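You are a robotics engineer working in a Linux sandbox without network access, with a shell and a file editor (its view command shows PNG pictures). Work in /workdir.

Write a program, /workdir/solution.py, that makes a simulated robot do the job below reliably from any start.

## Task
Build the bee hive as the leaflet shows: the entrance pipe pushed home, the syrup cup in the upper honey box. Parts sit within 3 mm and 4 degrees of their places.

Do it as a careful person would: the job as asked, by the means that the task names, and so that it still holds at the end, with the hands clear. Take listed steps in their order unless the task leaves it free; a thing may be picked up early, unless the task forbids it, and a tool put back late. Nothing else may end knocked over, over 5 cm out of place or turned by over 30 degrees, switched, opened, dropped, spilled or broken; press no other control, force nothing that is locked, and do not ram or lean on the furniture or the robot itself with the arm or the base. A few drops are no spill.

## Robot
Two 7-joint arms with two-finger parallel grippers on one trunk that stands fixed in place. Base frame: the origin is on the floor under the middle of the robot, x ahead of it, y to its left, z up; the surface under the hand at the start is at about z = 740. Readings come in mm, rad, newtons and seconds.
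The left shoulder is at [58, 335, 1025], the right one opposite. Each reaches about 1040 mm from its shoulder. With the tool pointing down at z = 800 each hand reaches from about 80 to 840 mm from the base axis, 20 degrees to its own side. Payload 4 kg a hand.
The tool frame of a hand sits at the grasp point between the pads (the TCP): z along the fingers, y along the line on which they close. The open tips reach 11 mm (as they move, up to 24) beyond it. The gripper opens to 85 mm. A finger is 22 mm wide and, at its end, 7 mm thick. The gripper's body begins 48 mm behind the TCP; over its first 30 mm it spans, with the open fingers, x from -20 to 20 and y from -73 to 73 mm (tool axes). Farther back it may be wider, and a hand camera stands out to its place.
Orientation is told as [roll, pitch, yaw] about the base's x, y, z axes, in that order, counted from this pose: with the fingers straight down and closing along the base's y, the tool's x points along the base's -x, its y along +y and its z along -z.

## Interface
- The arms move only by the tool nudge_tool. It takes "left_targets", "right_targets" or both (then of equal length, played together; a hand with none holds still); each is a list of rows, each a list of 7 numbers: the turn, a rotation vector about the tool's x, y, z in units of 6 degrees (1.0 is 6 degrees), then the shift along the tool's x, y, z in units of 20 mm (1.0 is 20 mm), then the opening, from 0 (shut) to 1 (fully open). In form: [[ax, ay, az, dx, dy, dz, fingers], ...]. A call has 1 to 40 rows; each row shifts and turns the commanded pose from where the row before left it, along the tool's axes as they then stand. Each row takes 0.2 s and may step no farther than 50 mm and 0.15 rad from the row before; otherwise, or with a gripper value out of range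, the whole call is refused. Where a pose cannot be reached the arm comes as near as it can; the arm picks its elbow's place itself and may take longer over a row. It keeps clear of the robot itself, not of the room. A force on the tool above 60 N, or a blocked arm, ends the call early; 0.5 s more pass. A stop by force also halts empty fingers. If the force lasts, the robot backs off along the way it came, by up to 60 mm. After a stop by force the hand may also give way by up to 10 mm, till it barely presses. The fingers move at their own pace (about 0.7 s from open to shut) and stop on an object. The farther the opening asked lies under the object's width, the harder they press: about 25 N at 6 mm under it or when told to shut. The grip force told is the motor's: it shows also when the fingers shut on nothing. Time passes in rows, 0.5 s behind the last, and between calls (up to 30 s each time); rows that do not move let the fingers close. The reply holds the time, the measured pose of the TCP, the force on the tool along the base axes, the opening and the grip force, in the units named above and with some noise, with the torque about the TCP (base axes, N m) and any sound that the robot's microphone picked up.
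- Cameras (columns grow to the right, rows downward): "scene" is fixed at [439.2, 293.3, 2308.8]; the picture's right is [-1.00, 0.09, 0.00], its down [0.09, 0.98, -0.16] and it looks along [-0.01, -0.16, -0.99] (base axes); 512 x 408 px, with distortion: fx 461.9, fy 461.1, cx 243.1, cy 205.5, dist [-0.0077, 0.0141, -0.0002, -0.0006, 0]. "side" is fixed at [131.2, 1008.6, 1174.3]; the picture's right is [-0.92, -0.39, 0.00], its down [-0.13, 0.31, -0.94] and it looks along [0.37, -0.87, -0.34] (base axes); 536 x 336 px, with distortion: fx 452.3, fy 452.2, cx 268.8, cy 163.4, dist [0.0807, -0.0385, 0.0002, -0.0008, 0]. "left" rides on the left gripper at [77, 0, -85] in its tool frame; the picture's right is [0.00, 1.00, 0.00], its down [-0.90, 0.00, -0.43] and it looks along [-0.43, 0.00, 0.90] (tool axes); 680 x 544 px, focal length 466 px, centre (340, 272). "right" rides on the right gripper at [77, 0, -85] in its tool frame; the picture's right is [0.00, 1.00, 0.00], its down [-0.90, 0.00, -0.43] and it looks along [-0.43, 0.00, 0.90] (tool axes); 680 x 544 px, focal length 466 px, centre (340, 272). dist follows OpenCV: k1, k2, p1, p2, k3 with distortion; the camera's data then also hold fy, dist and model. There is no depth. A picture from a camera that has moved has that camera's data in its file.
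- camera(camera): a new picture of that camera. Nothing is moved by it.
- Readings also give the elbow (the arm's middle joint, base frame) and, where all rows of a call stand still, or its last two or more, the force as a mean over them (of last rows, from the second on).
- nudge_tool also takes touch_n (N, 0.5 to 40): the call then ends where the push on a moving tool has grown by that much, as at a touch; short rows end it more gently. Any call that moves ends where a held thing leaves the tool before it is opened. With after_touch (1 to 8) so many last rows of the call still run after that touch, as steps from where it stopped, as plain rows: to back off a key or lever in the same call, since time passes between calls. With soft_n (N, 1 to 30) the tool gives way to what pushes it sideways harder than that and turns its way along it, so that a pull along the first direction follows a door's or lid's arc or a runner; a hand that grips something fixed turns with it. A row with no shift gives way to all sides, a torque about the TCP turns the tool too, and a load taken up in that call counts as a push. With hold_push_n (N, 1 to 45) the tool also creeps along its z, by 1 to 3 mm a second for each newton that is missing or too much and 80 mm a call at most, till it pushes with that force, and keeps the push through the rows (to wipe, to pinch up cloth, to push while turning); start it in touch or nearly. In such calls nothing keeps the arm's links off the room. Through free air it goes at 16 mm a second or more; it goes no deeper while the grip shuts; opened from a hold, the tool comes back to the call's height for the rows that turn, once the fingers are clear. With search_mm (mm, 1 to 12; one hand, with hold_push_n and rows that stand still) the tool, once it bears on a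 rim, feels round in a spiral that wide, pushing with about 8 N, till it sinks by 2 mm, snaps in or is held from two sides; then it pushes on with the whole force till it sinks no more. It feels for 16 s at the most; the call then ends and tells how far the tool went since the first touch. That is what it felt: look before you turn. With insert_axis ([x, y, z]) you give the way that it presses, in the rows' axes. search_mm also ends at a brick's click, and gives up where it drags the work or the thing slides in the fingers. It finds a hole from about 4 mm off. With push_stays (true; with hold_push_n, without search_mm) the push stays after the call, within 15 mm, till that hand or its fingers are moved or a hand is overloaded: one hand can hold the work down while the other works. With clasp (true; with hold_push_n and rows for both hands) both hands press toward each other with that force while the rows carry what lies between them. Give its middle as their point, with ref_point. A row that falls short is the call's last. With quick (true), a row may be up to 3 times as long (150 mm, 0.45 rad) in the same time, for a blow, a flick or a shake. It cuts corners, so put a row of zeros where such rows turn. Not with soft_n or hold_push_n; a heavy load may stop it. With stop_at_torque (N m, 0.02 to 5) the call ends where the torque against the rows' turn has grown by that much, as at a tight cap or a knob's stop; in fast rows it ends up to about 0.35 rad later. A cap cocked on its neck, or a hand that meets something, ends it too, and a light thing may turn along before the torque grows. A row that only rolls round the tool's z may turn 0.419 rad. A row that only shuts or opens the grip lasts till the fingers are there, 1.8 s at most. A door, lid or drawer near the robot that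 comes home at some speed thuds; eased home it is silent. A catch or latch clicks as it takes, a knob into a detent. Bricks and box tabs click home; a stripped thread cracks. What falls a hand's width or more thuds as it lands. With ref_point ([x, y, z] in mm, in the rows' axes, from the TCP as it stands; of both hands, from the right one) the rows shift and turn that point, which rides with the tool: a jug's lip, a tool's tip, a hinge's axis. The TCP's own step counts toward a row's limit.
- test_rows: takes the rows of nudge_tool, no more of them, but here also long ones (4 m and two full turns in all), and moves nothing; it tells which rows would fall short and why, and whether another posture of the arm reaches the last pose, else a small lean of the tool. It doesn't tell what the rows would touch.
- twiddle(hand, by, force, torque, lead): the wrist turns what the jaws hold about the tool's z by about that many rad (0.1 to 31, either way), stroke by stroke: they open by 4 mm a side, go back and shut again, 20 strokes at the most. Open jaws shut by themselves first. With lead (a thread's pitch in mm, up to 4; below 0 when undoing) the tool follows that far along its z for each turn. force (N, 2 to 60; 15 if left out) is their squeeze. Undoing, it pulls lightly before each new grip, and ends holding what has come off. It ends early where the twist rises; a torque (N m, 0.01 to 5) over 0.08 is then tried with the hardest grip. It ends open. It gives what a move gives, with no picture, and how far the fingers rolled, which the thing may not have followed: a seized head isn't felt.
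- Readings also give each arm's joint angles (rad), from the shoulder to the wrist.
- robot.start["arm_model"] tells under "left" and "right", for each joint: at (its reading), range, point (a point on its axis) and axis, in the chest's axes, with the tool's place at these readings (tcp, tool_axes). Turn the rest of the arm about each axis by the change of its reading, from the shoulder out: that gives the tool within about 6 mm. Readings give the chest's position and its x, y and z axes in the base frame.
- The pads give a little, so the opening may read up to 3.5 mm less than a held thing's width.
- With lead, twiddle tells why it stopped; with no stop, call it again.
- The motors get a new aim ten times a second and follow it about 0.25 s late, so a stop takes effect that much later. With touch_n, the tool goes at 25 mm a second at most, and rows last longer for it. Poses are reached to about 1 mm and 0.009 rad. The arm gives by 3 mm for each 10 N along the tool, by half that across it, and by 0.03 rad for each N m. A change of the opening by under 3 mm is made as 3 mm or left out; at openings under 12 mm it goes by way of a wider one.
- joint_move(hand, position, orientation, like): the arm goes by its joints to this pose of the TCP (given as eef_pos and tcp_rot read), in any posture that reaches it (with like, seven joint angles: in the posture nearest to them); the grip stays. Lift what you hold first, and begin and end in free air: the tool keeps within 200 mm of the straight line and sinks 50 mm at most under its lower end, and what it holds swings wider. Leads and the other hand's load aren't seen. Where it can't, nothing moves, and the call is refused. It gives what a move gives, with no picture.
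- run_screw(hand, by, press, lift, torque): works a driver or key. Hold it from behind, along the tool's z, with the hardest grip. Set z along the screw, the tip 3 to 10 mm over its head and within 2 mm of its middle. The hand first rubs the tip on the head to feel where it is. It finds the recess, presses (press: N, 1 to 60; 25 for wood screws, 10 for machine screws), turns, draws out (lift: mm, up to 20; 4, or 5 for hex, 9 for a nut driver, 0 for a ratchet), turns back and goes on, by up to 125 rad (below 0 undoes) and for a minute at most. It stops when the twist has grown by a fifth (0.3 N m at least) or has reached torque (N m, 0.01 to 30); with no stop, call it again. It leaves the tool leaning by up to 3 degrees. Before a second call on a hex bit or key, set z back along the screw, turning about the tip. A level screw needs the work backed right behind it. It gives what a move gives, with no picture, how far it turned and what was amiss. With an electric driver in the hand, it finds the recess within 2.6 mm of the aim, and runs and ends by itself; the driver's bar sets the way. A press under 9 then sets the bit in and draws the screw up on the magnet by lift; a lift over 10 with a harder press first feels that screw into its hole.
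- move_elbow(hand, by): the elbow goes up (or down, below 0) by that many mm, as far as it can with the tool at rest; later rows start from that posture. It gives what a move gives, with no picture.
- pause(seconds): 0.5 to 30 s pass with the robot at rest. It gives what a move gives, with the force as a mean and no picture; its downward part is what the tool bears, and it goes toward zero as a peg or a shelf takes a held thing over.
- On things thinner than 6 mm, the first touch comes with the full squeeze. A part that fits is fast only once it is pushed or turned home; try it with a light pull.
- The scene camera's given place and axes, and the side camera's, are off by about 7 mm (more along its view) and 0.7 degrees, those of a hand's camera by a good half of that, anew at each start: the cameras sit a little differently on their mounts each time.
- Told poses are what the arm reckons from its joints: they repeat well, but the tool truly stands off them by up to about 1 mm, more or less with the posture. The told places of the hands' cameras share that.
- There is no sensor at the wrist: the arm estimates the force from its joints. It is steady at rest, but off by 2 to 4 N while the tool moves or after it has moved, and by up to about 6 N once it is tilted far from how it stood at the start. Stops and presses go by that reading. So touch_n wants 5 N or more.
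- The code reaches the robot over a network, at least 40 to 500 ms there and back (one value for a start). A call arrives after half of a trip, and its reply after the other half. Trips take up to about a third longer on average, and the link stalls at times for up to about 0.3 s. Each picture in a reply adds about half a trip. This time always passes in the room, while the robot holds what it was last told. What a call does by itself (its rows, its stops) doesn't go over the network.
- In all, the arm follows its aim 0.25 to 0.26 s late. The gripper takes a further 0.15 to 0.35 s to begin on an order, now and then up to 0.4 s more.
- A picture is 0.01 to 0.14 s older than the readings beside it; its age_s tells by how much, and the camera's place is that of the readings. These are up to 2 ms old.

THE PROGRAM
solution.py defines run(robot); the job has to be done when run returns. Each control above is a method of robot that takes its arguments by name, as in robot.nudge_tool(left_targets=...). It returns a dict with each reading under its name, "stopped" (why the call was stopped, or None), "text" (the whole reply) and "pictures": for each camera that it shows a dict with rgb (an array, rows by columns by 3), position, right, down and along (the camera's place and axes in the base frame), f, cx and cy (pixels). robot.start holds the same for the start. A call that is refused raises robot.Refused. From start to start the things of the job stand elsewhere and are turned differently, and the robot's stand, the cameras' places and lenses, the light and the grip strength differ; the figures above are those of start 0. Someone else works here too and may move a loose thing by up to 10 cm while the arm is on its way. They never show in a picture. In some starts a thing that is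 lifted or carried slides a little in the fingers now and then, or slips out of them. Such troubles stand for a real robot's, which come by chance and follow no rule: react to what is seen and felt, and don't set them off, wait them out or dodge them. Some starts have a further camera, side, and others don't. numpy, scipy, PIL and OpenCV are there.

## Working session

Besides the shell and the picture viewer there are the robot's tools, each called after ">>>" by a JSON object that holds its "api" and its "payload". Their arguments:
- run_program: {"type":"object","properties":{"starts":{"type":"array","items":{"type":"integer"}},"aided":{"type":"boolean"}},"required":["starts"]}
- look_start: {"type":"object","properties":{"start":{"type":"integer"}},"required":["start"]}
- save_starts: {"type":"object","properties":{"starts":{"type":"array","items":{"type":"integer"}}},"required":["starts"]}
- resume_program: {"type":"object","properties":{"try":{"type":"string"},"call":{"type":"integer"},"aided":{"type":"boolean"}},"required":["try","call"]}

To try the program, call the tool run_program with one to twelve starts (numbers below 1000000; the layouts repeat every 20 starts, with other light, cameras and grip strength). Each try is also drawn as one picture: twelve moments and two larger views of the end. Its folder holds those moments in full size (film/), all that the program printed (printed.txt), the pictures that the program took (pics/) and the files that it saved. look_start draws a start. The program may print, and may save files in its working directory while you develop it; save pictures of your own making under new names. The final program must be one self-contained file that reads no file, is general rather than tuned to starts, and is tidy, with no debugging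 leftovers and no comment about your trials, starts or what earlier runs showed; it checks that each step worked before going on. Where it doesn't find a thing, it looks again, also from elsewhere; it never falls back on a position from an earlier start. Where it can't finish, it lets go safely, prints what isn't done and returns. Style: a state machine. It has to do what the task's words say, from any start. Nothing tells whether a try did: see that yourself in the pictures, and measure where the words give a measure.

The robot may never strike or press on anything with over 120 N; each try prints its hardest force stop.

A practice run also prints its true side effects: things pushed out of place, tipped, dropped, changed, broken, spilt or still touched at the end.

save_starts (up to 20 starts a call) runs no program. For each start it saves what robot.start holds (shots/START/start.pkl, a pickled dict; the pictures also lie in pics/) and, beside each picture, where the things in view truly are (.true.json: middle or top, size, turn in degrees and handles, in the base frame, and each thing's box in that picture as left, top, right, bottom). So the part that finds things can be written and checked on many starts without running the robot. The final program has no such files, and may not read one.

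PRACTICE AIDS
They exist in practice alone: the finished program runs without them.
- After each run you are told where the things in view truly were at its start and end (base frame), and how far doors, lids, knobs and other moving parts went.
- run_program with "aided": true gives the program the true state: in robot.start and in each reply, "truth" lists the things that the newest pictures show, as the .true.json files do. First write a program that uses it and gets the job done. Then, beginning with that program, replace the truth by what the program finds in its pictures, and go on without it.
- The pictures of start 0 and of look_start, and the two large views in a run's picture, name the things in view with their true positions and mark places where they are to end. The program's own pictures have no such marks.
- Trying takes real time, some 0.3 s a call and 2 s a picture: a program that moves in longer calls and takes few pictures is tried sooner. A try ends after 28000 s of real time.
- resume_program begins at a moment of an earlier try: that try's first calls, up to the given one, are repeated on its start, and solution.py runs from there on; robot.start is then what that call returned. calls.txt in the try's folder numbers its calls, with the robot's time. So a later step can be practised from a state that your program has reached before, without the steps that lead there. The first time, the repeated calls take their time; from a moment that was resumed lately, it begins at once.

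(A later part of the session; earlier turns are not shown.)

```bash
cd /workdir; sed -n '/== inspect pipe/,$p' runs/019_start1/log.txt | grep -v "^ *$" | cut -c1-420 | head -90 | grep -v "== rec\|== cho\|== insp\|== bring"
```

```text
    pic 21 at_pipe right call=63
    fit pipe [-0.1 1.2 -0.0 0.0 0.0 -0.0] sup 0.84 p 0.84 n 108 true-est [-0.9 0.6 -0.2] yaw -0.5 tilt 0
    plan pipe right 1.53 False [0. 0. 0.] False
== pick pipe t=155.7 call=63 cpu=40
    pic 22 over_pipe right call=65
    fit pipe [0.1 -0.2 -0.1 0.0 -0.0 0.1] sup 0.87 p 0.87 n 98 true-est [-1.0 0.3 -0.1] yaw -0.6 tilt 0
    gap 24.0 F [-0.  0.  1.] [0.0 0.2 -0.6 0.0 -0.1 0.1]
    pic 23 held_pipe right call=73
    inhand pipe [0.2 0.2 0.7 -0.0 -1.0 -0.1] sup 0.64 n 94 true-est [-0.1 0.5 0.1] yaw -0.6 tilt 0
    pic 24 held_pipe right call=75
    inhand pipe [0.2 0.2 -0.2 -0.0 -0.2 0.1] sup 0.69 n 78 true-est [-0.5 0.6 -0.9] yaw -0.6 tilt 1
== set_down pipe t=181.6 call=75 cpu=41
    aligned [0.2 -0.7 10.4 -0.1 -0.1 0.1] bias [-4.2 1.4 2.0 -0.4 -0.3 -0.1]
    left -0.3 F [-1. -3.  8.]
== release pipe t=188.3 call=79 cpu=41
    pic 25 at_pipe left call=85
    fit pipe [1.8 0.4 0.1 0.0 -0.0 -0.2] sup 0.87 p 0.87 n 117 true-est [0.3 0.5 -0.3] yaw 0.1 tilt 0
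    plan pipe left 1.49 True [-0. 10.  0.] True
    pic 26 at_nest left call=87
    fit nest [-0.5 0.3 -0.1 0.0 0.0 -0.0] sup 0.81 p 0.81 n 348 true-est [0.7 0.7 0.0] yaw -0.0 tilt 0
    pic 27 at_pipe left call=89
    fit pipe [0.0 0.5 0.0 0.0 0.0 0.0] sup 0.75 p 0.75 n 111 true-est [0.8 0.5 -0.3] yaw 0.1 tilt 0
    plan pipe left 1.49 True [-0. 10.  0.] True
== pick pipe t=208.7 call=89 cpu=42
    pic 28 over_pipe left call=91
    fit pipe [-2.4 -0.1 -0.0 0.0 -0.0 -0.2] sup 0.05 p 0.02 n 104 true-est [71.7 -27.1 -0.3] yaw 14.2 tilt 0
    PRINT Setback: the entrance pipe is not where it was
    pic 29 at_pipe left call=94
    fit pipe [1.4 -7.2 -0.0 0.0 0.0 -0.0] sup 0.07 p 0.02 n 113 true-est [70.6 -32.8 -0.3] yaw 16.1 tilt 0
    search pipe [(array([527.,   4., 739.]), np.float64(1.11))]
    pic 30 at_pipe left call=96
    fit pipe [0.5 0.3 0.0 0.0 0.0 -0.2] sup 0.75 p 0.75 n 121 true-est [0.2 0.2 0.5] yaw -0.2 tilt 0
    plan pipe left 1.89 True [-0. 10.  0.] True
    pic 31 at_nest left call=98
    fit nest [0.3 0.1 0.0 0.0 0.0 0.0] sup 0.82 p 0.82 n 348 true-est [0.8 0.4 0.0] yaw -0.0 tilt 0
    pic 32 at_pipe left call=100
    fit pipe [-0.1 0.2 -0.0 0.0 0.0 0.4] sup 0.76 p 0.76 n 111 true-est [0.3 0.5 0.6] yaw -0.6 tilt 0
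    plan pipe left 1.89 True [-0. 10.  0.] True
== pick pipe t=221.7 call=100 cpu=43
    pic 33 over_pipe left call=102
    fit pipe [-0.3 0.2 0.2 0.0 0.0 -0.8] sup 0.71 p 0.71 n 104 true-est [0.5 0.6 0.4] yaw 0.2 tilt 0
    gap 24.0 F [-1. -0. -0.] [0.5 -0.2 -1.0 -0.1 -0.2 -0.1]
    pic 34 held_pipe left call=110
    inhand pipe [-1.6 0.2 0.9 0.2 2.1 0.0] sup 0.64 n 98 true-est [1.5 0.3 2.1] yaw 0.1 tilt 0
== brace pipe t=239.3 call=111 cpu=43
    pic 35 over_nest right call=113
    fit nest [0.3 -1.5 0.4 0.1 0.1 0.1] sup 0.82 p 0.82 n 198 true-est [-0.6 -0.1 -0.4] yaw -0.1 tilt 0
    gap 18.1 F [-3. -2.  4.] [0.6 -0.0 -0.7 0.0 -0.0 -0.0]
== push_home pipe t=253.8 call=119 cpu=43
    pic 36 held_pipe left call=120
    inhand pipe [-0.0 -0.3 -0.1 0.0 0.0 0.0] sup 0.63 n 98 true-est [1.4 -0.0 1.0] yaw -0.1 tilt 2
    fit nest [0.0 0.4 0.1 -0.0 0.0 -0.2] sup 0.66 p 0.54 n 13 true-est [0.8 -0.0 -0.5] yaw 0.1 tilt 0
    pic 37 held_pipe left call=123
    inhand pipe [-0.2 0.2 0.6 -0.1 -0.0 0.0] sup 0.63 n 98 true-est [1.8 0.2 1.7] yaw -0.1 tilt 2
    fit nest [-0.5 0.7 0.1 0.0 -0.0 -0.1] sup 0.85 p 0.85 n 15 true-est [1.1 0.5 -0.5] yaw 0.0 tilt 0
    aligned [-0.5 -0.8 0.4 -0.4 -0.0 -0.0] bias [-2.4 -1.8 3.4 0.5 -0.6 0.1]
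    <30.6 -1N>    <27.6 -1N>    <24.7 -0N>    <22.8 2N>    <22.7 6N>    <22.5 10N>    <22.9 13N>    <22.9 15N>    pic 38 held_pipe left call=135
    inhand pipe [-0.1 -0.1 0.8 -0.1 -0.1 0.1] sup 0.64 n 98 true-est [2.6 -0.1 2.2] yaw 0.5 tilt 2
    fit nest [-1.1 -1.1 -0.1 -0.0 -0.0 -0.2] sup 0.83 p 0.83 n 12 true-est [1.8 -0.1 0.6] yaw 0.6 tilt 0
    pic 39 held_pipe left call=138
    inhand pipe [-0.1 -0.1 -0.1 -0.0 0.1 0.0] sup 0.65 n 98 true-est [1.7 0.5 1.9] yaw 0.5 tilt 2
    fit nest [-1.1 -1.3 -0.0 -0.0 -0.0 -0.2] sup 0.79 p 0.79 n 14 true-est [1.6 -0.1 0.5] yaw 0.6 tilt 0
    aligned [-0.4 -0.3 -0.1 -0.3 -0.1 -0.1] bias [-1.9 -1.7 3.4 0.4 -0.3 -0.1]
    <31.0 -0N>    <27.3 0N>    <25.5 1N>    <25.6 7N>    <25.7 10N>    <25.7 14N>    <25.2 17N>    <25.3 19N>    <25.0 23N>    <21.3 26N>    pic 40 held_pipe left call=152
    inhand pipe [6.1 0.1 -0.0 0.3 -4.9 -0.4] sup 0.65 n 100 true-est [1.9 0.5 -0.2] yaw -0.3 tilt 7
    fit nest [1.9 1.3 0.3 -0.0 0.0 0.5] sup 0.26 p 0.26 n 17 true-est [11.9 -4.5 1.6] yaw -1.1 tilt 0
    pic 41 held_pipe left call=155
    inhand pipe [-0.1 -0.2 0.5 -0.0 -0.2 -0.0] sup 0.63 n 88 true-est [1.6 0.6 0.8] yaw -0.5 tilt 3
    fit nest [-0.9 2.4 0.5 -0.0 -0.0 -0.4] sup 0.33 p 0.33 n 17 true-est [13.6 -2.5 1.4] yaw -0.1 tilt 0
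    aligned [-0.6 -1.1 1.0 -0.3 0.1 0.1] bias [-3.4 -2.4 3.2 0.6 -0.5 0.2]
    <33.7 3N>    <34.3 7N>    <33.9 9N>    <34.4 15N>    <33.5 18N>    <33.0 22N>    <31.0 24N>    <27.4 24N>    <24.7 24N>    <21.2 24N>    <17.9 23N>    <13.6 22N>    <12.3 25N>    <12.3 28N>    <12.2 32N>    <12.3 35N>    <12.3 35N>    <12.6 36N>    <12.7 37N>    <13.0 40N>    STOP left stopped in row 8 (left hand): the arm was blocked; the commanded pose is now the measured one
    <13.3 2N>    
== release pipe t=352.3 call=183 cpu=44
== verify pipe t=357.0 call=186 cpu=44
    pic 42 at_pipe left call=190
    fit nest [-9.1 -6.3 -0.5 0.0 0.0 -0.4] sup 0.24 p 0.10 n 336 true-est [-46.2 4.0 0.9] yaw 2.2 tilt 7
    verify [0.4 3.2 0.5 4.1 0.8 1.4] 0.12 86 true-est [38.2 -6.5 -32.9] yaw -4.5 tilt 20
    pic 43 at_pipe left call=192
    fit nest [9.2 -6.7 0.2 0.0 0.1 -0.1] sup 0.23 p 0.10 n 312 true-est [-42.5 -13.9 0.1] yaw 1.9 tilt 7
    verify [0.1 3.9 0.4 3.7 -9.1 -0.3] 0.13 84 true-est [38.9 -6.1 -33.1] yaw -2.9 tilt 20
    PRINT Setback: the entrance pipe does not sit right
```

```bash
cd /workdir; for s in 3 4 5 6 7 8 9 10 11 12 13; do echo "-- $s"; sed -n '/== push_home/,/pipe is in place/p' runs/019_start$s/log.txt | grep "<\|verify \[\|inhand\|Setb" | sed 's/    */ /g' | sed 's/<[0-9][0-9]\.[0-9] -\?[0-3]N> //g' | cut -c1-260; grep built runs/019_start$s/log.txt | grep -o "('entra[^)]*)" | tail -1; done
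```

```text
-- 3
 inhand pipe [-0.1 0.1 0.5 0.0 -0.4 -0.0] sup 0.43 n 94 true-est [0.8 -0.6 -2.4] yaw 0.1 tilt 4
 inhand pipe [-0.4 0.1 0.6 0.1 1.7 -0.0] sup 0.44 n 94 true-est [0.2 -0.6 -1.4] yaw -0.4 tilt 5
 <9.7 2N> <6.8 3N> <3.9 2N> <0.9 1N> <-0.9 6N> <-1.0 7N> <-1.6 10N> 
 verify [-0.5 -1.5 0.4 3.7 0.4 -0.3] 0.86 84 true-est [-0.3 -0.2 -0.8] yaw 0.3 tilt 4
('entra', [503, 91, 785], 124, 4)
-- 4
 inhand pipe [-0.1 0.1 0.2 0.0 -0.2 0.2] sup 0.79 n 76 true-est [-0.5 0.0 0.6] yaw 0.0 tilt 1
 inhand pipe [-0.1 0.1 -0.2 0.1 -0.2 0.1] sup 0.83 n 75 true-est [-0.7 0.2 -0.1] yaw 0.7 tilt 2
 <29.6 4N> <8.6 2N> <5.6 3N> <2.9 1N> <-0.0 1N> <-1.0 5N> <-1.0 7N> <-1.0 12N> 
 verify [-0.3 -1.5 0.6 3.4 -0.1 -0.8] 0.76 84 true-est [-0.2 0.3 -1.4] yaw 0.1 tilt 4
('entra', [584, 100, 785], -102, 4)
-- 5
 inhand pipe [-0.5 0.1 -0.4 0.0 1.4 0.0] sup 0.62 n 70 true-est [-1.1 -0.8 -0.6] yaw 0.3 tilt 2
 inhand pipe [0.5 -0.1 -0.1 0.0 -1.7 0.0] sup 0.70 n 73 true-est [-2.2 -1.1 0.8] yaw 0.5 tilt 0
 <9.3 0N> <5.7 -1N> <3.0 0N> <-0.4 1N> <-1.4 3N> <-1.4 8N> <-1.8 10N> 
 verify [0.2 -1.3 0.4 3.7 -0.6 0.1] 0.89 84 true-est [0.8 -0.9 -1.7] yaw -0.0 tilt 4
('entra', [568, 47, 785], -88, 4)
-- 6
 inhand pipe [-0.3 0.0 -0.5 -0.1 0.9 0.1] sup 0.72 n 71 true-est [-2.2 1.1 0.9] yaw -0.2 tilt 1
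 inhand pipe [-0.1 -0.4 -0.5 0.0 -0.1 0.0] sup 0.76 n 68 true-est [-1.7 1.7 1.4] yaw -0.6 tilt 0
 <8.7 3N> <5.6 3N> <2.7 3N> <0.2 3N> <-1.9 5N> <-2.0 9N> <-1.9 11N> 
 verify [-0.8 -1.0 0.3 3.7 1.5 0.1] 0.71 94 true-est [-0.1 0.9 -1.1] yaw 0.3 tilt 4
('entra', [564, 12, 785], -90, 4)
-- 7
 inhand pipe [-1.8 -0.3 5.8 0.2 4.9 -0.3] sup 0.78 n 83 true-est [-1.8 0.3 -3.4] yaw -0.2 tilt 7
 inhand pipe [0.2 0.3 0.6 -0.1 -0.2 -0.0] sup 0.69 n 88 true-est [-2.1 -0.3 -0.2] yaw -0.2 tilt 2
 <7.8 3N> <4.2 3N> <1.3 3N> <-1.4 3N> <-1.6 6N> <-1.5 8N> <-1.5 11N> 
 verify [-0.3 -2.5 0.2 3.7 1.4 -0.0] 0.8 86 true-est [0.2 0.1 -1.6] yaw 0.8 tilt 4
 verify [-0.5 -2.4 0.0 3.7 2.2 0.2] 0.69 96 true-est [0.3 0.1 -1.5] yaw 0.5 tilt 4
 PRINT Setback: the entrance pipe does not sit right
 inhand pipe [0.8 -0.1 0.4 0.0 -2.0 0.0] sup 0.64 n 84 true-est [-0.5 -0.3 -1.7] yaw -1.2 tilt 3
 <-0.4 2N> <-0.5 6N> <-0.7 9N> <-0.4 12N> <-0.5 15N> <-0.6 19N> 
 verify [0.1 -2.9 0.1 3.8 3.7 0.5] 0.87 94 true-est [-0.3 -0.1 -2.4] yaw -0.1 tilt 5
 verify [0.2 -2.9 0.0 3.6 3.3 0.3] 0.74 104 true-est [-0.4 0.2 -2.8] yaw 0.0 tilt 5
 PRINT Setback: the entrance pipe does not sit right
 inhand pipe [1.1 0.2 0.9 -0.0 -2.7 0.0] sup 0.62 n 84 true-est [-0.4 -0.1 -0.2] yaw 0.6 tilt 4
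 <0.0 3N> <-0.1 7N> <-0.1 10N> <0.2 14N> <0.1 16N> <0.1 22N> <-0.5 25N> <-0.6 28N> 
 verify [-0.1 -2.7 0.1 4.5 -11.2 -0.2] 0.84 104 true-est [0.1 -0.9 -4.1] yaw -0.1 tilt 12
 verify [0.0 -2.7 0.2 4.2 -11.4 -0.4] 0.88 104 true-est [-0.0 -0.8 -4.2] yaw 0.0 tilt 12
 PRINT Setback: the entrance pipe does not sit right
 inhand pipe [0.1 -0.1 0.0 -0.1 -0.7 0.0] sup 0.61 n 84 true-est [1.1 -0.5 -1.0] yaw -0.2 tilt 2
 <0.9 4N> <1.4 7N> <1.2 11N> <0.8 13N> <1.3 18N> <1.1 21N> <0.7 26N> <0.4 29N> <0.3 30N> <0.3 30N> <0.4 30N> <0.3 30N> 
 verify [-0.0 -1.9 0.1 3.6 -1.2 -0.1] 0.87 94 true-est [0.5 -0.6 -1.0] yaw 0.4 tilt 4
('entra', [518, 137, 785], -86, 4)
-- 8
 inhand pipe [-0.3 -0.3 0.2 0.0 0.9 0.1] sup 0.67 n 94 true-est [0.2 -0.3 -0.0] yaw 0.3 tilt 2
 inhand pipe [-0.0 0.0 -0.5 0.0 0.2 0.0] sup 0.64 n 94 true-est [0.5 -0.2 0.4] yaw 0.4 tilt 1
 <9.4 0N> <6.7 -0N> <3.6 1N> <0.4 2N> <-0.2 4N> <-0.3 7N> <-0.4 10N> 
 verify [-0.1 -0.9 0.2 3.7 0.1 -0.1] 0.91 84 true-est [0.2 -0.4 -0.7] yaw -0.3 tilt 4
('entra', [479, -17, 785], -175, 12)
-- 9
 inhand pipe [-0.2 0.2 -0.6 -0.0 0.4 -0.1] sup 0.64 n 89 true-est [-0.2 0.8 -1.7] yaw 0.1 tilt 2
 inhand pipe [-0.1 -0.0 -0.1 -0.1 0.0 -0.1] sup 0.64 n 89 true-est [-0.4 0.3 -1.9] yaw -0.0 tilt 1
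 <9.1 2N> <6.4 3N> <4.8 4N> <4.2 6N> <1.7 8N> <1.9 11N> <1.9 15N> <1.8 18N> 
 verify [0.3 -1.0 0.3 3.9 0.1 -0.1] 0.88 84 true-est [-0.7 0.3 -1.8] yaw 0.3 tilt 4
('entra', [473, -23, 785], 94, 4)
-- 10
 inhand pipe [0.2 0.4 0.1 -0.1 -1.0 -0.0] sup 0.64 n 69 true-est [0.5 -0.6 -0.5] yaw 0.7 tilt 1
 inhand pipe [0.3 0.1 0.3 -0.0 -1.0 0.0] sup 0.68 n 67 true-est [-0.2 -0.9 -0.3] yaw 0.1 tilt 0
 <12.2 4N> <9.1 4N> <6.8 3N> <2.8 2N> <1.1 3N> <0.7 7N> <1.0 11N> 
 verify [0.4 -1.1 0.3 3.7 -0.1 -0.0] 0.91 84 true-est [-0.3 -0.3 -2.0] yaw 0.1 tilt 4
('entra', [483, -36, 785], -97, 4)
-- 11
 inhand pipe [-0.1 -0.3 0.5 -0.1 1.0 -0.1] sup 0.62 n 98 true-est [-0.7 -0.3 0.1] yaw -0.5 tilt 0
 inhand pipe [0.2 -0.1 -0.4 -0.0 -0.2 -0.2] sup 0.69 n 98 true-est [-0.5 -0.1 -0.6] yaw -0.7 tilt 0
 <8.1 2N> <5.6 0N> <2.3 2N> <0.5 4N> <0.4 6N> <0.6 10N> <0.8 15N> <0.4 17N> <0.2 22N> 
 verify [0.0 -1.0 0.4 3.5 -2.3 -0.9] 0.86 103 true-est [0.4 0.1 -1.8] yaw -0.3 tilt 4
('entra', [336, -49, 785], -8, 4)
-- 12
 inhand pipe [0.1 0.2 0.4 -0.1 -0.5 -0.2] sup 0.67 n 92 true-est [-0.8 -0.0 -0.3] yaw -0.1 tilt 1
 inhand pipe [-0.1 -0.3 -0.3 -0.0 -0.2 0.0] sup 0.81 n 78 true-est [-0.4 0.2 -0.3] yaw -0.0 tilt 1
 <7.7 -1N> <4.6 -1N> <1.4 -1N> <-0.9 -1N> <-0.9 3N> <-0.7 6N> <-1.1 10N> 
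 verify [-0.6 -1.1 0.4 4.1 0.4 -0.2] 0.93 84 true-est [-0.4 -0.2 -0.8] yaw -0.3 tilt 4
('entra', [421, 86, 785], -93, 4)
-- 13
 inhand pipe [0.1 0.1 0.6 -0.0 -0.0 -0.1] sup 0.70 n 94 true-est [-0.7 -0.2 -1.9] yaw -0.5 tilt 1
 inhand pipe [0.1 0.1 0.0 -0.0 0.3 0.1] sup 0.71 n 94 true-est [0.1 -0.4 -2.0] yaw -0.4 tilt 1
 <9.9 1N> <7.4 1N> <3.8 1N> <1.6 1N> <1.2 5N> <1.1 9N> 
 verify [0.1 -1.1 0.2 3.5 -0.5 -0.4] 0.89 85 true-est [-0.3 -0.8 -2.8] yaw 0.3 tilt 4
('entra', [433, -8, 785], -179, 4)
```

```bash
cd /workdir && ls && wc -l src/*.py && cat src/a_geom.py src/b_shapes.py
```

```text
build.py
dev
pics
runs
shots
solution.py
src
start0
  103 src/a_geom.py
  231 src/b_shapes.py
  189 src/c_fit.py
  212 src/d_find.py
  192 src/e_arm.py
  161 src/f_plan.py
  584 src/g_build.py
 1672 total
"""Builds the bee hive as its leaflet shows.

Lengths are in mm and angles in rad. A pose is a 4 x 4 matrix. A part's frame has its origin in the
middle of its underside, z up and y toward the back of the hive, where the pegs are.
"""
import collections
import contextlib
import functools
import itertools

import cv2
import numpy as np
from scipy import ndimage, optimize
from scipy.spatial import ConvexHull
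from scipy.spatial.transform import Rotation

DEG, QUARTER = np.pi / 180, np.pi / 2
X, Y, Z = np.eye(3)
TABLE_Z = 740.0
HANDS = ("left", "right")
BOXES = ("nest", "brood", "honey")

HEIGHT = {"floor": 22.0, "nest": 49.2, "brood": 39.0, "honey": 31.1, "cover": 3.1, "cup": 23.8, "roof": 63.6,
          "pipe": 23.7}
HALF, WALL, INNER = 65.1, 56.0, 47.05       # from a box's middle to a wall's outside, middle and inside
PLATE, RING_HEIGHT, PEG_HEIGHT = 3.1, 9.1, 13.3
ENTRANCE_Z, PIPE_TIP = 23.5, 36.0
PLAIN, PEG, KEY = range(3)                  # edges: plain, telling back from front, telling the kind


# ---------------------------------------------------------------- poses

def pose(position=(0, 0, 0), rotation=np.eye(3)):
    matrix = np.eye(4)
    matrix[:3, :3], matrix[:3, 3] = rotation, position
    return matrix


def shift(x=0.0, y=0.0, z=0.0):
    return pose((x, y, z))


def turn(vector):
    return pose(rotation=cv2.Rodrigues(np.array(vector, float))[0])


def upright(x, y, z, yaw):
    return shift(x, y, z) @ turn(yaw * Z)


def inverse(matrix):
    return pose(-matrix[:3, :3].T @ matrix[:3, 3], matrix[:3, :3].T)


def carry(matrix, points):
    return np.asarray(points, float) @ matrix[:3, :3].T + matrix[:3, 3]


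def nudged(matrix, step):
    """The pose shifted by step[:3] and turned by step[3:], both in its own axes."""
    return matrix @ pose(step[:3]) @ turn(step[3:])


def step_between(first, second):
    """The step for which nudged(first, step) is second."""
    change = inverse(first) @ second
    return np.concatenate([change[:3, 3], Rotation.from_matrix(change[:3, :3]).as_rotvec()])


def steps_about(frame):
    """Six unit steps, as rows: the shifts along a frame's axes and the turns about them."""
    axes = frame[:3, :3].T
    return np.block([[axes, np.zeros((3, 3))], [np.cross(frame[:3, 3], axes), axes]])


def yaw_of(matrix):
    return np.arctan2(matrix[1, 0] - matrix[0, 1], matrix[0, 0] + matrix[1, 1])


def tilt_of(matrix):
    return np.arccos(np.clip(matrix[2, 2], -1, 1))


def levelled(matrix):
    return upright(*matrix[:3, 3], yaw_of(matrix))


def angle_between(first, second):
    return np.arccos(np.clip((np.sum(first[:3, :3] * second[:3, :3]) - 1) / 2, -1, 1))


def wrap(angle):
    return (angle + np.pi) % (2 * np.pi) - np.pi


def unit(vectors):
    return vectors / np.maximum(np.linalg.norm(vectors, axis=-1, keepdims=True), 1e-9)


def norm(vector):
    return float(np.linalg.norm(vector))


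# ---------------------------------------------------------------- shapes

class Shape:
    """A rigid thing: convex solids that hide and collide, edges to be found, and coloured spots."""

    def __init__(self):
        self.solids, self.edge_rows, self.spots, self.colours = [], [], np.zeros((0, 6)), []

    def solid(self, corners):
        hull = ConvexHull(np.asarray(corners, float))
        planes = np.unique(np.round(hull.equations, 5), axis=0)
        self.solids.append((planes[:, :3], -planes[:, 3], hull.points[hull.vertices]))

    def block(self, xs, ys, zs):
        self.solid(list(itertools.product(xs, ys, zs)))

    def rod(self, start, end, radius, sides=10):
        ring = circle(np.subtract(end, start), radius, sides)[0]
        self.solid(np.vstack([start + ring, end + ring]))

    def edge(self, start, end, radius=0.0, facing=(0, 0, 0), tag=PLAIN, pitch=4.0, margin=2.0, count=None):
        """A straight edge, or with a radius the outline of a rod or of a rounding that faces one way."""
        start, end = np.array(start, float), np.array(end, float)
        length, along = norm(end - start), unit(end - start)
        facing = unit(np.array(facing, float))
        for distance in np.linspace(margin, length - margin, count or max(2, int(length / pitch))):
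            for side in ((radius, -radius) if radius else (0.0,)):
                self.edge_rows.append([*(start + distance * along), *along, side, *facing, tag])

    def loop(self, corners, **options):
        for start, end in zip(corners, np.roll(corners, -1, axis=0)):
            self.edge(start, end, **options)

    def round_edge(self, middle, axis, radius, count, tag=PLAIN):
        for offset, along in zip(*circle(axis, radius, count)):
            self.edge_rows.append([*(np.array(middle) + offset), *along, 0, 0, 0, 0, tag])

    def rounded_block(self, xs, ys, zs, radius, pitch=4.0, frame=np.eye(4)):
        low, high = np.array([xs, ys, zs], float).T
        self.solid(carry(frame, list(itertools.product(*zip(low + 0.45 * radius, high - 0.45 * radius)))))
        for axis in range(3):
            for signs in itertools.product((-1, 1), repeat=2):
                facing = np.insert(np.array(signs, float), axis, 0)
                start = np.where(facing > 0, high - radius, low + radius)
                end = np.where(facing == 0, high - radius, start)
                self.edge(*carry(frame, [start, end]), radius, frame[:3, :3] @ facing, pitch=pitch, margin=1.0)

    def paint(self, colour, points, facing=(0, 0, 0)):
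        self.spots = np.vstack([self.spots, np.hstack([points, np.tile(facing, (len(points), 1))])])
        self.colours += [colour] * len(points)

    def done(self, pitch=9.0):
        """Adds the skin: points along the solids' edges, by which clearances are judged."""
        self.edges = np.array(self.edge_rows).reshape(-1, 11)
        skin = []
        for normals, offsets, corners in self.solids:
            on_face = np.abs(corners @ normals.T - offsets) < 0.02
            for i, j in itertools.combinations(range(len(corners)), 2):
                if (on_face[i] & on_face[j]).sum() >= 2:
                    skin += list(np.linspace(corners[i], corners[j], int(norm(corners[i] - corners[j]) / pitch) + 2))
        self.skin = np.unique(np.round(skin, 1), axis=0)
        self.radius = np.linalg.norm(self.skin, axis=1).max()
        return self


def circle(axis, radius, count):
    """Offsets and tangents of points round an axis."""
    axis = unit(np.array(axis, float))
    first = unit(np.cross(axis, X if abs(axis[0]) < 0.9 else Y))
    angles = (np.arange(count)[:, None] + 0.5) * 2 * np.pi / count
    offsets = np.cos(angles) * first + np.sin(angles) * np.cross(axis, first)
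    return radius * offsets, np.cross(axis, offsets)


def square(half, z):
    return np.array([(-half, -half, z), (half, -half, z), (half, half, z), (-half, half, z)], float)


def grid(xs, ys, zs):
    return np.array(list(itertools.product(xs, ys, zs)), float)


def add_pegs(shape, top):
    for x in (-WALL, WALL):
        shape.rod((x, WALL, top), (x, WALL, top + PEG_HEIGHT - 2), 2.7, 6)
        shape.edge((x, WALL, top), (x, WALL, top + PEG_HEIGHT - 3), 3.0, tag=PEG, margin=1.5, count=3)
        shape.round_edge((x, WALL, top + PEG_HEIGHT), Z, 1.8, 6, tag=PEG)


def floor_shape():
    shape, top = Shape(), HEIGHT["floor"]
    shape.rounded_block((-64.8, 64.8), (-100.2, 64.8), (0, top), 2.7)
    shape.edge_rows = [row for row in shape.edge_rows if row[9] >= 0]       # the lower edges are lost in shadow
    shape.paint("cedar", grid(np.linspace(-52, 52, 6), np.linspace(-88, 44, 7), [top]))
    add_pegs(shape, top)
    return shape.done()


def box_shape(kind, colour):
    shape, top = Shape(), HEIGHT[kind]
    for side in (-1, 1):
        shape.block((-HALF, HALF), (side * INNER, side * HALF), (0, top))
        shape.block((side * INNER, side * HALF), (-HALF, HALF), (0, top))
    for half, z in ((HALF, top), (INNER, top), (HALF, 0)):
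        shape.loop(square(half, z))
    for corner in square(HALF, 0):
        shape.edge(corner, corner + top * Z)
    add_pegs(shape, top)
    for side in (turn(k * QUARTER * Z) for k in range(4)):
        shape.paint("cedar", carry(side, grid(np.linspace(-44, 44, 6), [WALL], [top])))
        shape.paint(colour, carry(side, grid((-50, -34, -18, 18, 34, 50), [HALF], (0.35 * top, 0.65 * top))),
                    carry(side, Y))
    if kind == "nest":
        shape.loop(square(INNER, 0))
        for y in (-HALF, -INNER):
            shape.round_edge((0, y, ENTRANCE_Z), Y, 7.35, 12, tag=PEG)
    elif kind == "brood":
        shape.loop(square(INNER, PLATE))
        shape.loop(square(25.0, PLATE), tag=KEY)
    else:
        shape.block((-INNER, INNER), (-INNER, INNER), (0, PLATE))
        for radius in (17.8, 20.6):
            shape.round_edge((0, 0, RING_HEIGHT), Z, radius, 24, tag=KEY)
    return shape.done()


def cup_shape():
    shape, top = Shape(), HEIGHT["cup"]
    shape.rod((0, 0, 0), (0, 0, top), 16.8, 16)
    shape.edge((0, 0, 0), (0, 0, top), 17.0, count=6)
    for radius, z in ((17.0, top), (14.3, top), (17.0, 0)):
        shape.round_edge((0, 0, z), Z, radius, 32)
    for radius, z in ((15.6, top), (17.0, 8), (17.0, 16)):
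        shape.paint("red", circle(Z, radius, 12)[0] + z * Z)
    return shape.done()


def cover_shape():
    shape = Shape()
    shape.block((-65, 65), (-65, 65), (0, PLATE))
    shape.loop(square(65.0, PLATE))
    for x in (-WALL, WALL):
        shape.round_edge((x, WALL, PLATE), Z, 3.7, 12, tag=PEG)
    shape.rod((0, 0, PLATE), (0, 0, 19.5), 10.4, 16)
    shape.edge((0, 0, PLATE), (0, 0, 18), 10.7, tag=KEY, count=4)
    shape.round_edge((0, 0, PLATE), Z, 10.7, 20, tag=KEY)
    shape.paint("blue", circle(Z, 5, 12)[0] + 20 * Z)
    return shape.done()


def roof_shape():
    shape = Shape()
    shape.solid([(x, y, z) for y in (-65, 65) for x, z in ((-65, 0), (65, 0), (-65, 20), (65, 20), (0, 45))])
    for flip in (0, np.pi):
        slope = turn(flip * Z) @ shift(z=49.7) @ turn(18.9 * DEG * Y)
        shape.rounded_block((-0.5, 85), (-77.9, 77.9), (-5.8, 0), 0.6, frame=slope)
        shape.paint("red", carry(slope, grid((25, 50, 75), np.linspace(-66, 66, 6), [0])))
    shape.rounded_block((-9, 9), (-70, 70), (40, HEIGHT["roof"]), 2.4)
    return shape.done()


def pipe_shape():
    shape, middle = Shape(), HEIGHT["pipe"] / 2
    shape.rounded_block((-middle, middle), (-10.85, 10.85), (0, 2 * middle), 1.5, pitch=2.0)
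    shape.rod((0, 10.85, middle), (0, PIPE_TIP - 1, middle), 6.7, 12)
    shape.edge((0, 10.85, middle), (0, PIPE_TIP - 3, middle), 6.95, tag=KEY, count=10)
    for y, radius, count in ((PIPE_TIP, 5.0, 12), (10.85, 6.95, 12), (-10.85, 4.0, 16)):
        shape.round_edge((0, y, middle), Y, radius, count, tag=KEY)
    for k in range(4):
        face = shift(z=middle) @ turn(k * QUARTER * Y)
        shape.paint("orange", carry(face, grid((-7, 0, 7), (-6, 0, 6), [middle])))
    return shape.done()


def leaflet_shape():
    """A card that stands like a tent; its frame lies in the middle of its front foot."""
    shape = Shape()
    shape.solid([(x, y, z) for x in (-210, 210) for y, z in ((0, 0), (152, 265), (195, 0))])
    shape.loop([(-210, 0, 0), (210, 0, 0), (210, 152, 265), (-210, 152, 265)], pitch=8.0)
    return shape.done(pitch=40.0)


def finger_reach(gap):
    """How far the finger tips stand beyond the TCP."""
    return 57.15 * np.sqrt(1 - (gap / 114.3 - 0.096) ** 2) - 32.6


@functools.lru_cache(maxsize=None)
def finger_shape(gap):
    shape, tip, face = Shape(), finger_reach(gap), gap / 2
    for side in (-1, 1):
        shape.block((-11, 11), (side * face, side * (face + 7.5)), (tip - 38, tip))
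        shape.solid([(x, side * y, z) for x in (-8.5, 8.5) for y, z in
                     ((face + 5, tip), (face + 12.5, tip), (face + 22, tip - 38), (face + 5, tip - 38))])
        shape.solid([(x, side * y, z) for x in (-20, 20) for y, z in
                     ((face + 5, tip - 37), (face + 34, tip - 37), (min(face + 62, 75), -60), (70, -90), (0, -90), (0, -60))])
    return shape.done(pitch=6.0)


def wrist_shape():
    """The gripper's housing, the hand camera and the last link."""
    shape = Shape()
    shape.rod((0, 0, -78), (0, 0, -360), 55.0)
    shape.block((30, 105), (-45, 45), (-130, -62))
    return shape.done(pitch=14.0)


SHAPES = {"floor": floor_shape(), "nest": box_shape("nest", "teal"), "brood": box_shape("brood", "white"),
          "honey": box_shape("honey", "yellow"), "cup": cup_shape(), "cover": cover_shape(), "roof": roof_shape(),
          "pipe": pipe_shape(), "leaflet": leaflet_shape()}
WRIST = wrist_shape()


class Part:
    """A thing on the table, with where it is believed to be."""

    def __init__(self, kind, place):
        self.kind, self.shape, self.place, self.sure = kind, SHAPES[kind], place, True

    def middle(self):
        return middle_of(self.kind, self.place)


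def middle_of(kind, place):
    return carry(place, (0, -17.7 if kind == "floor" else 0, HEIGHT[kind] / 2))


def bodies_of(parts):
    return [(part.shape, part.place) for part in parts]
```

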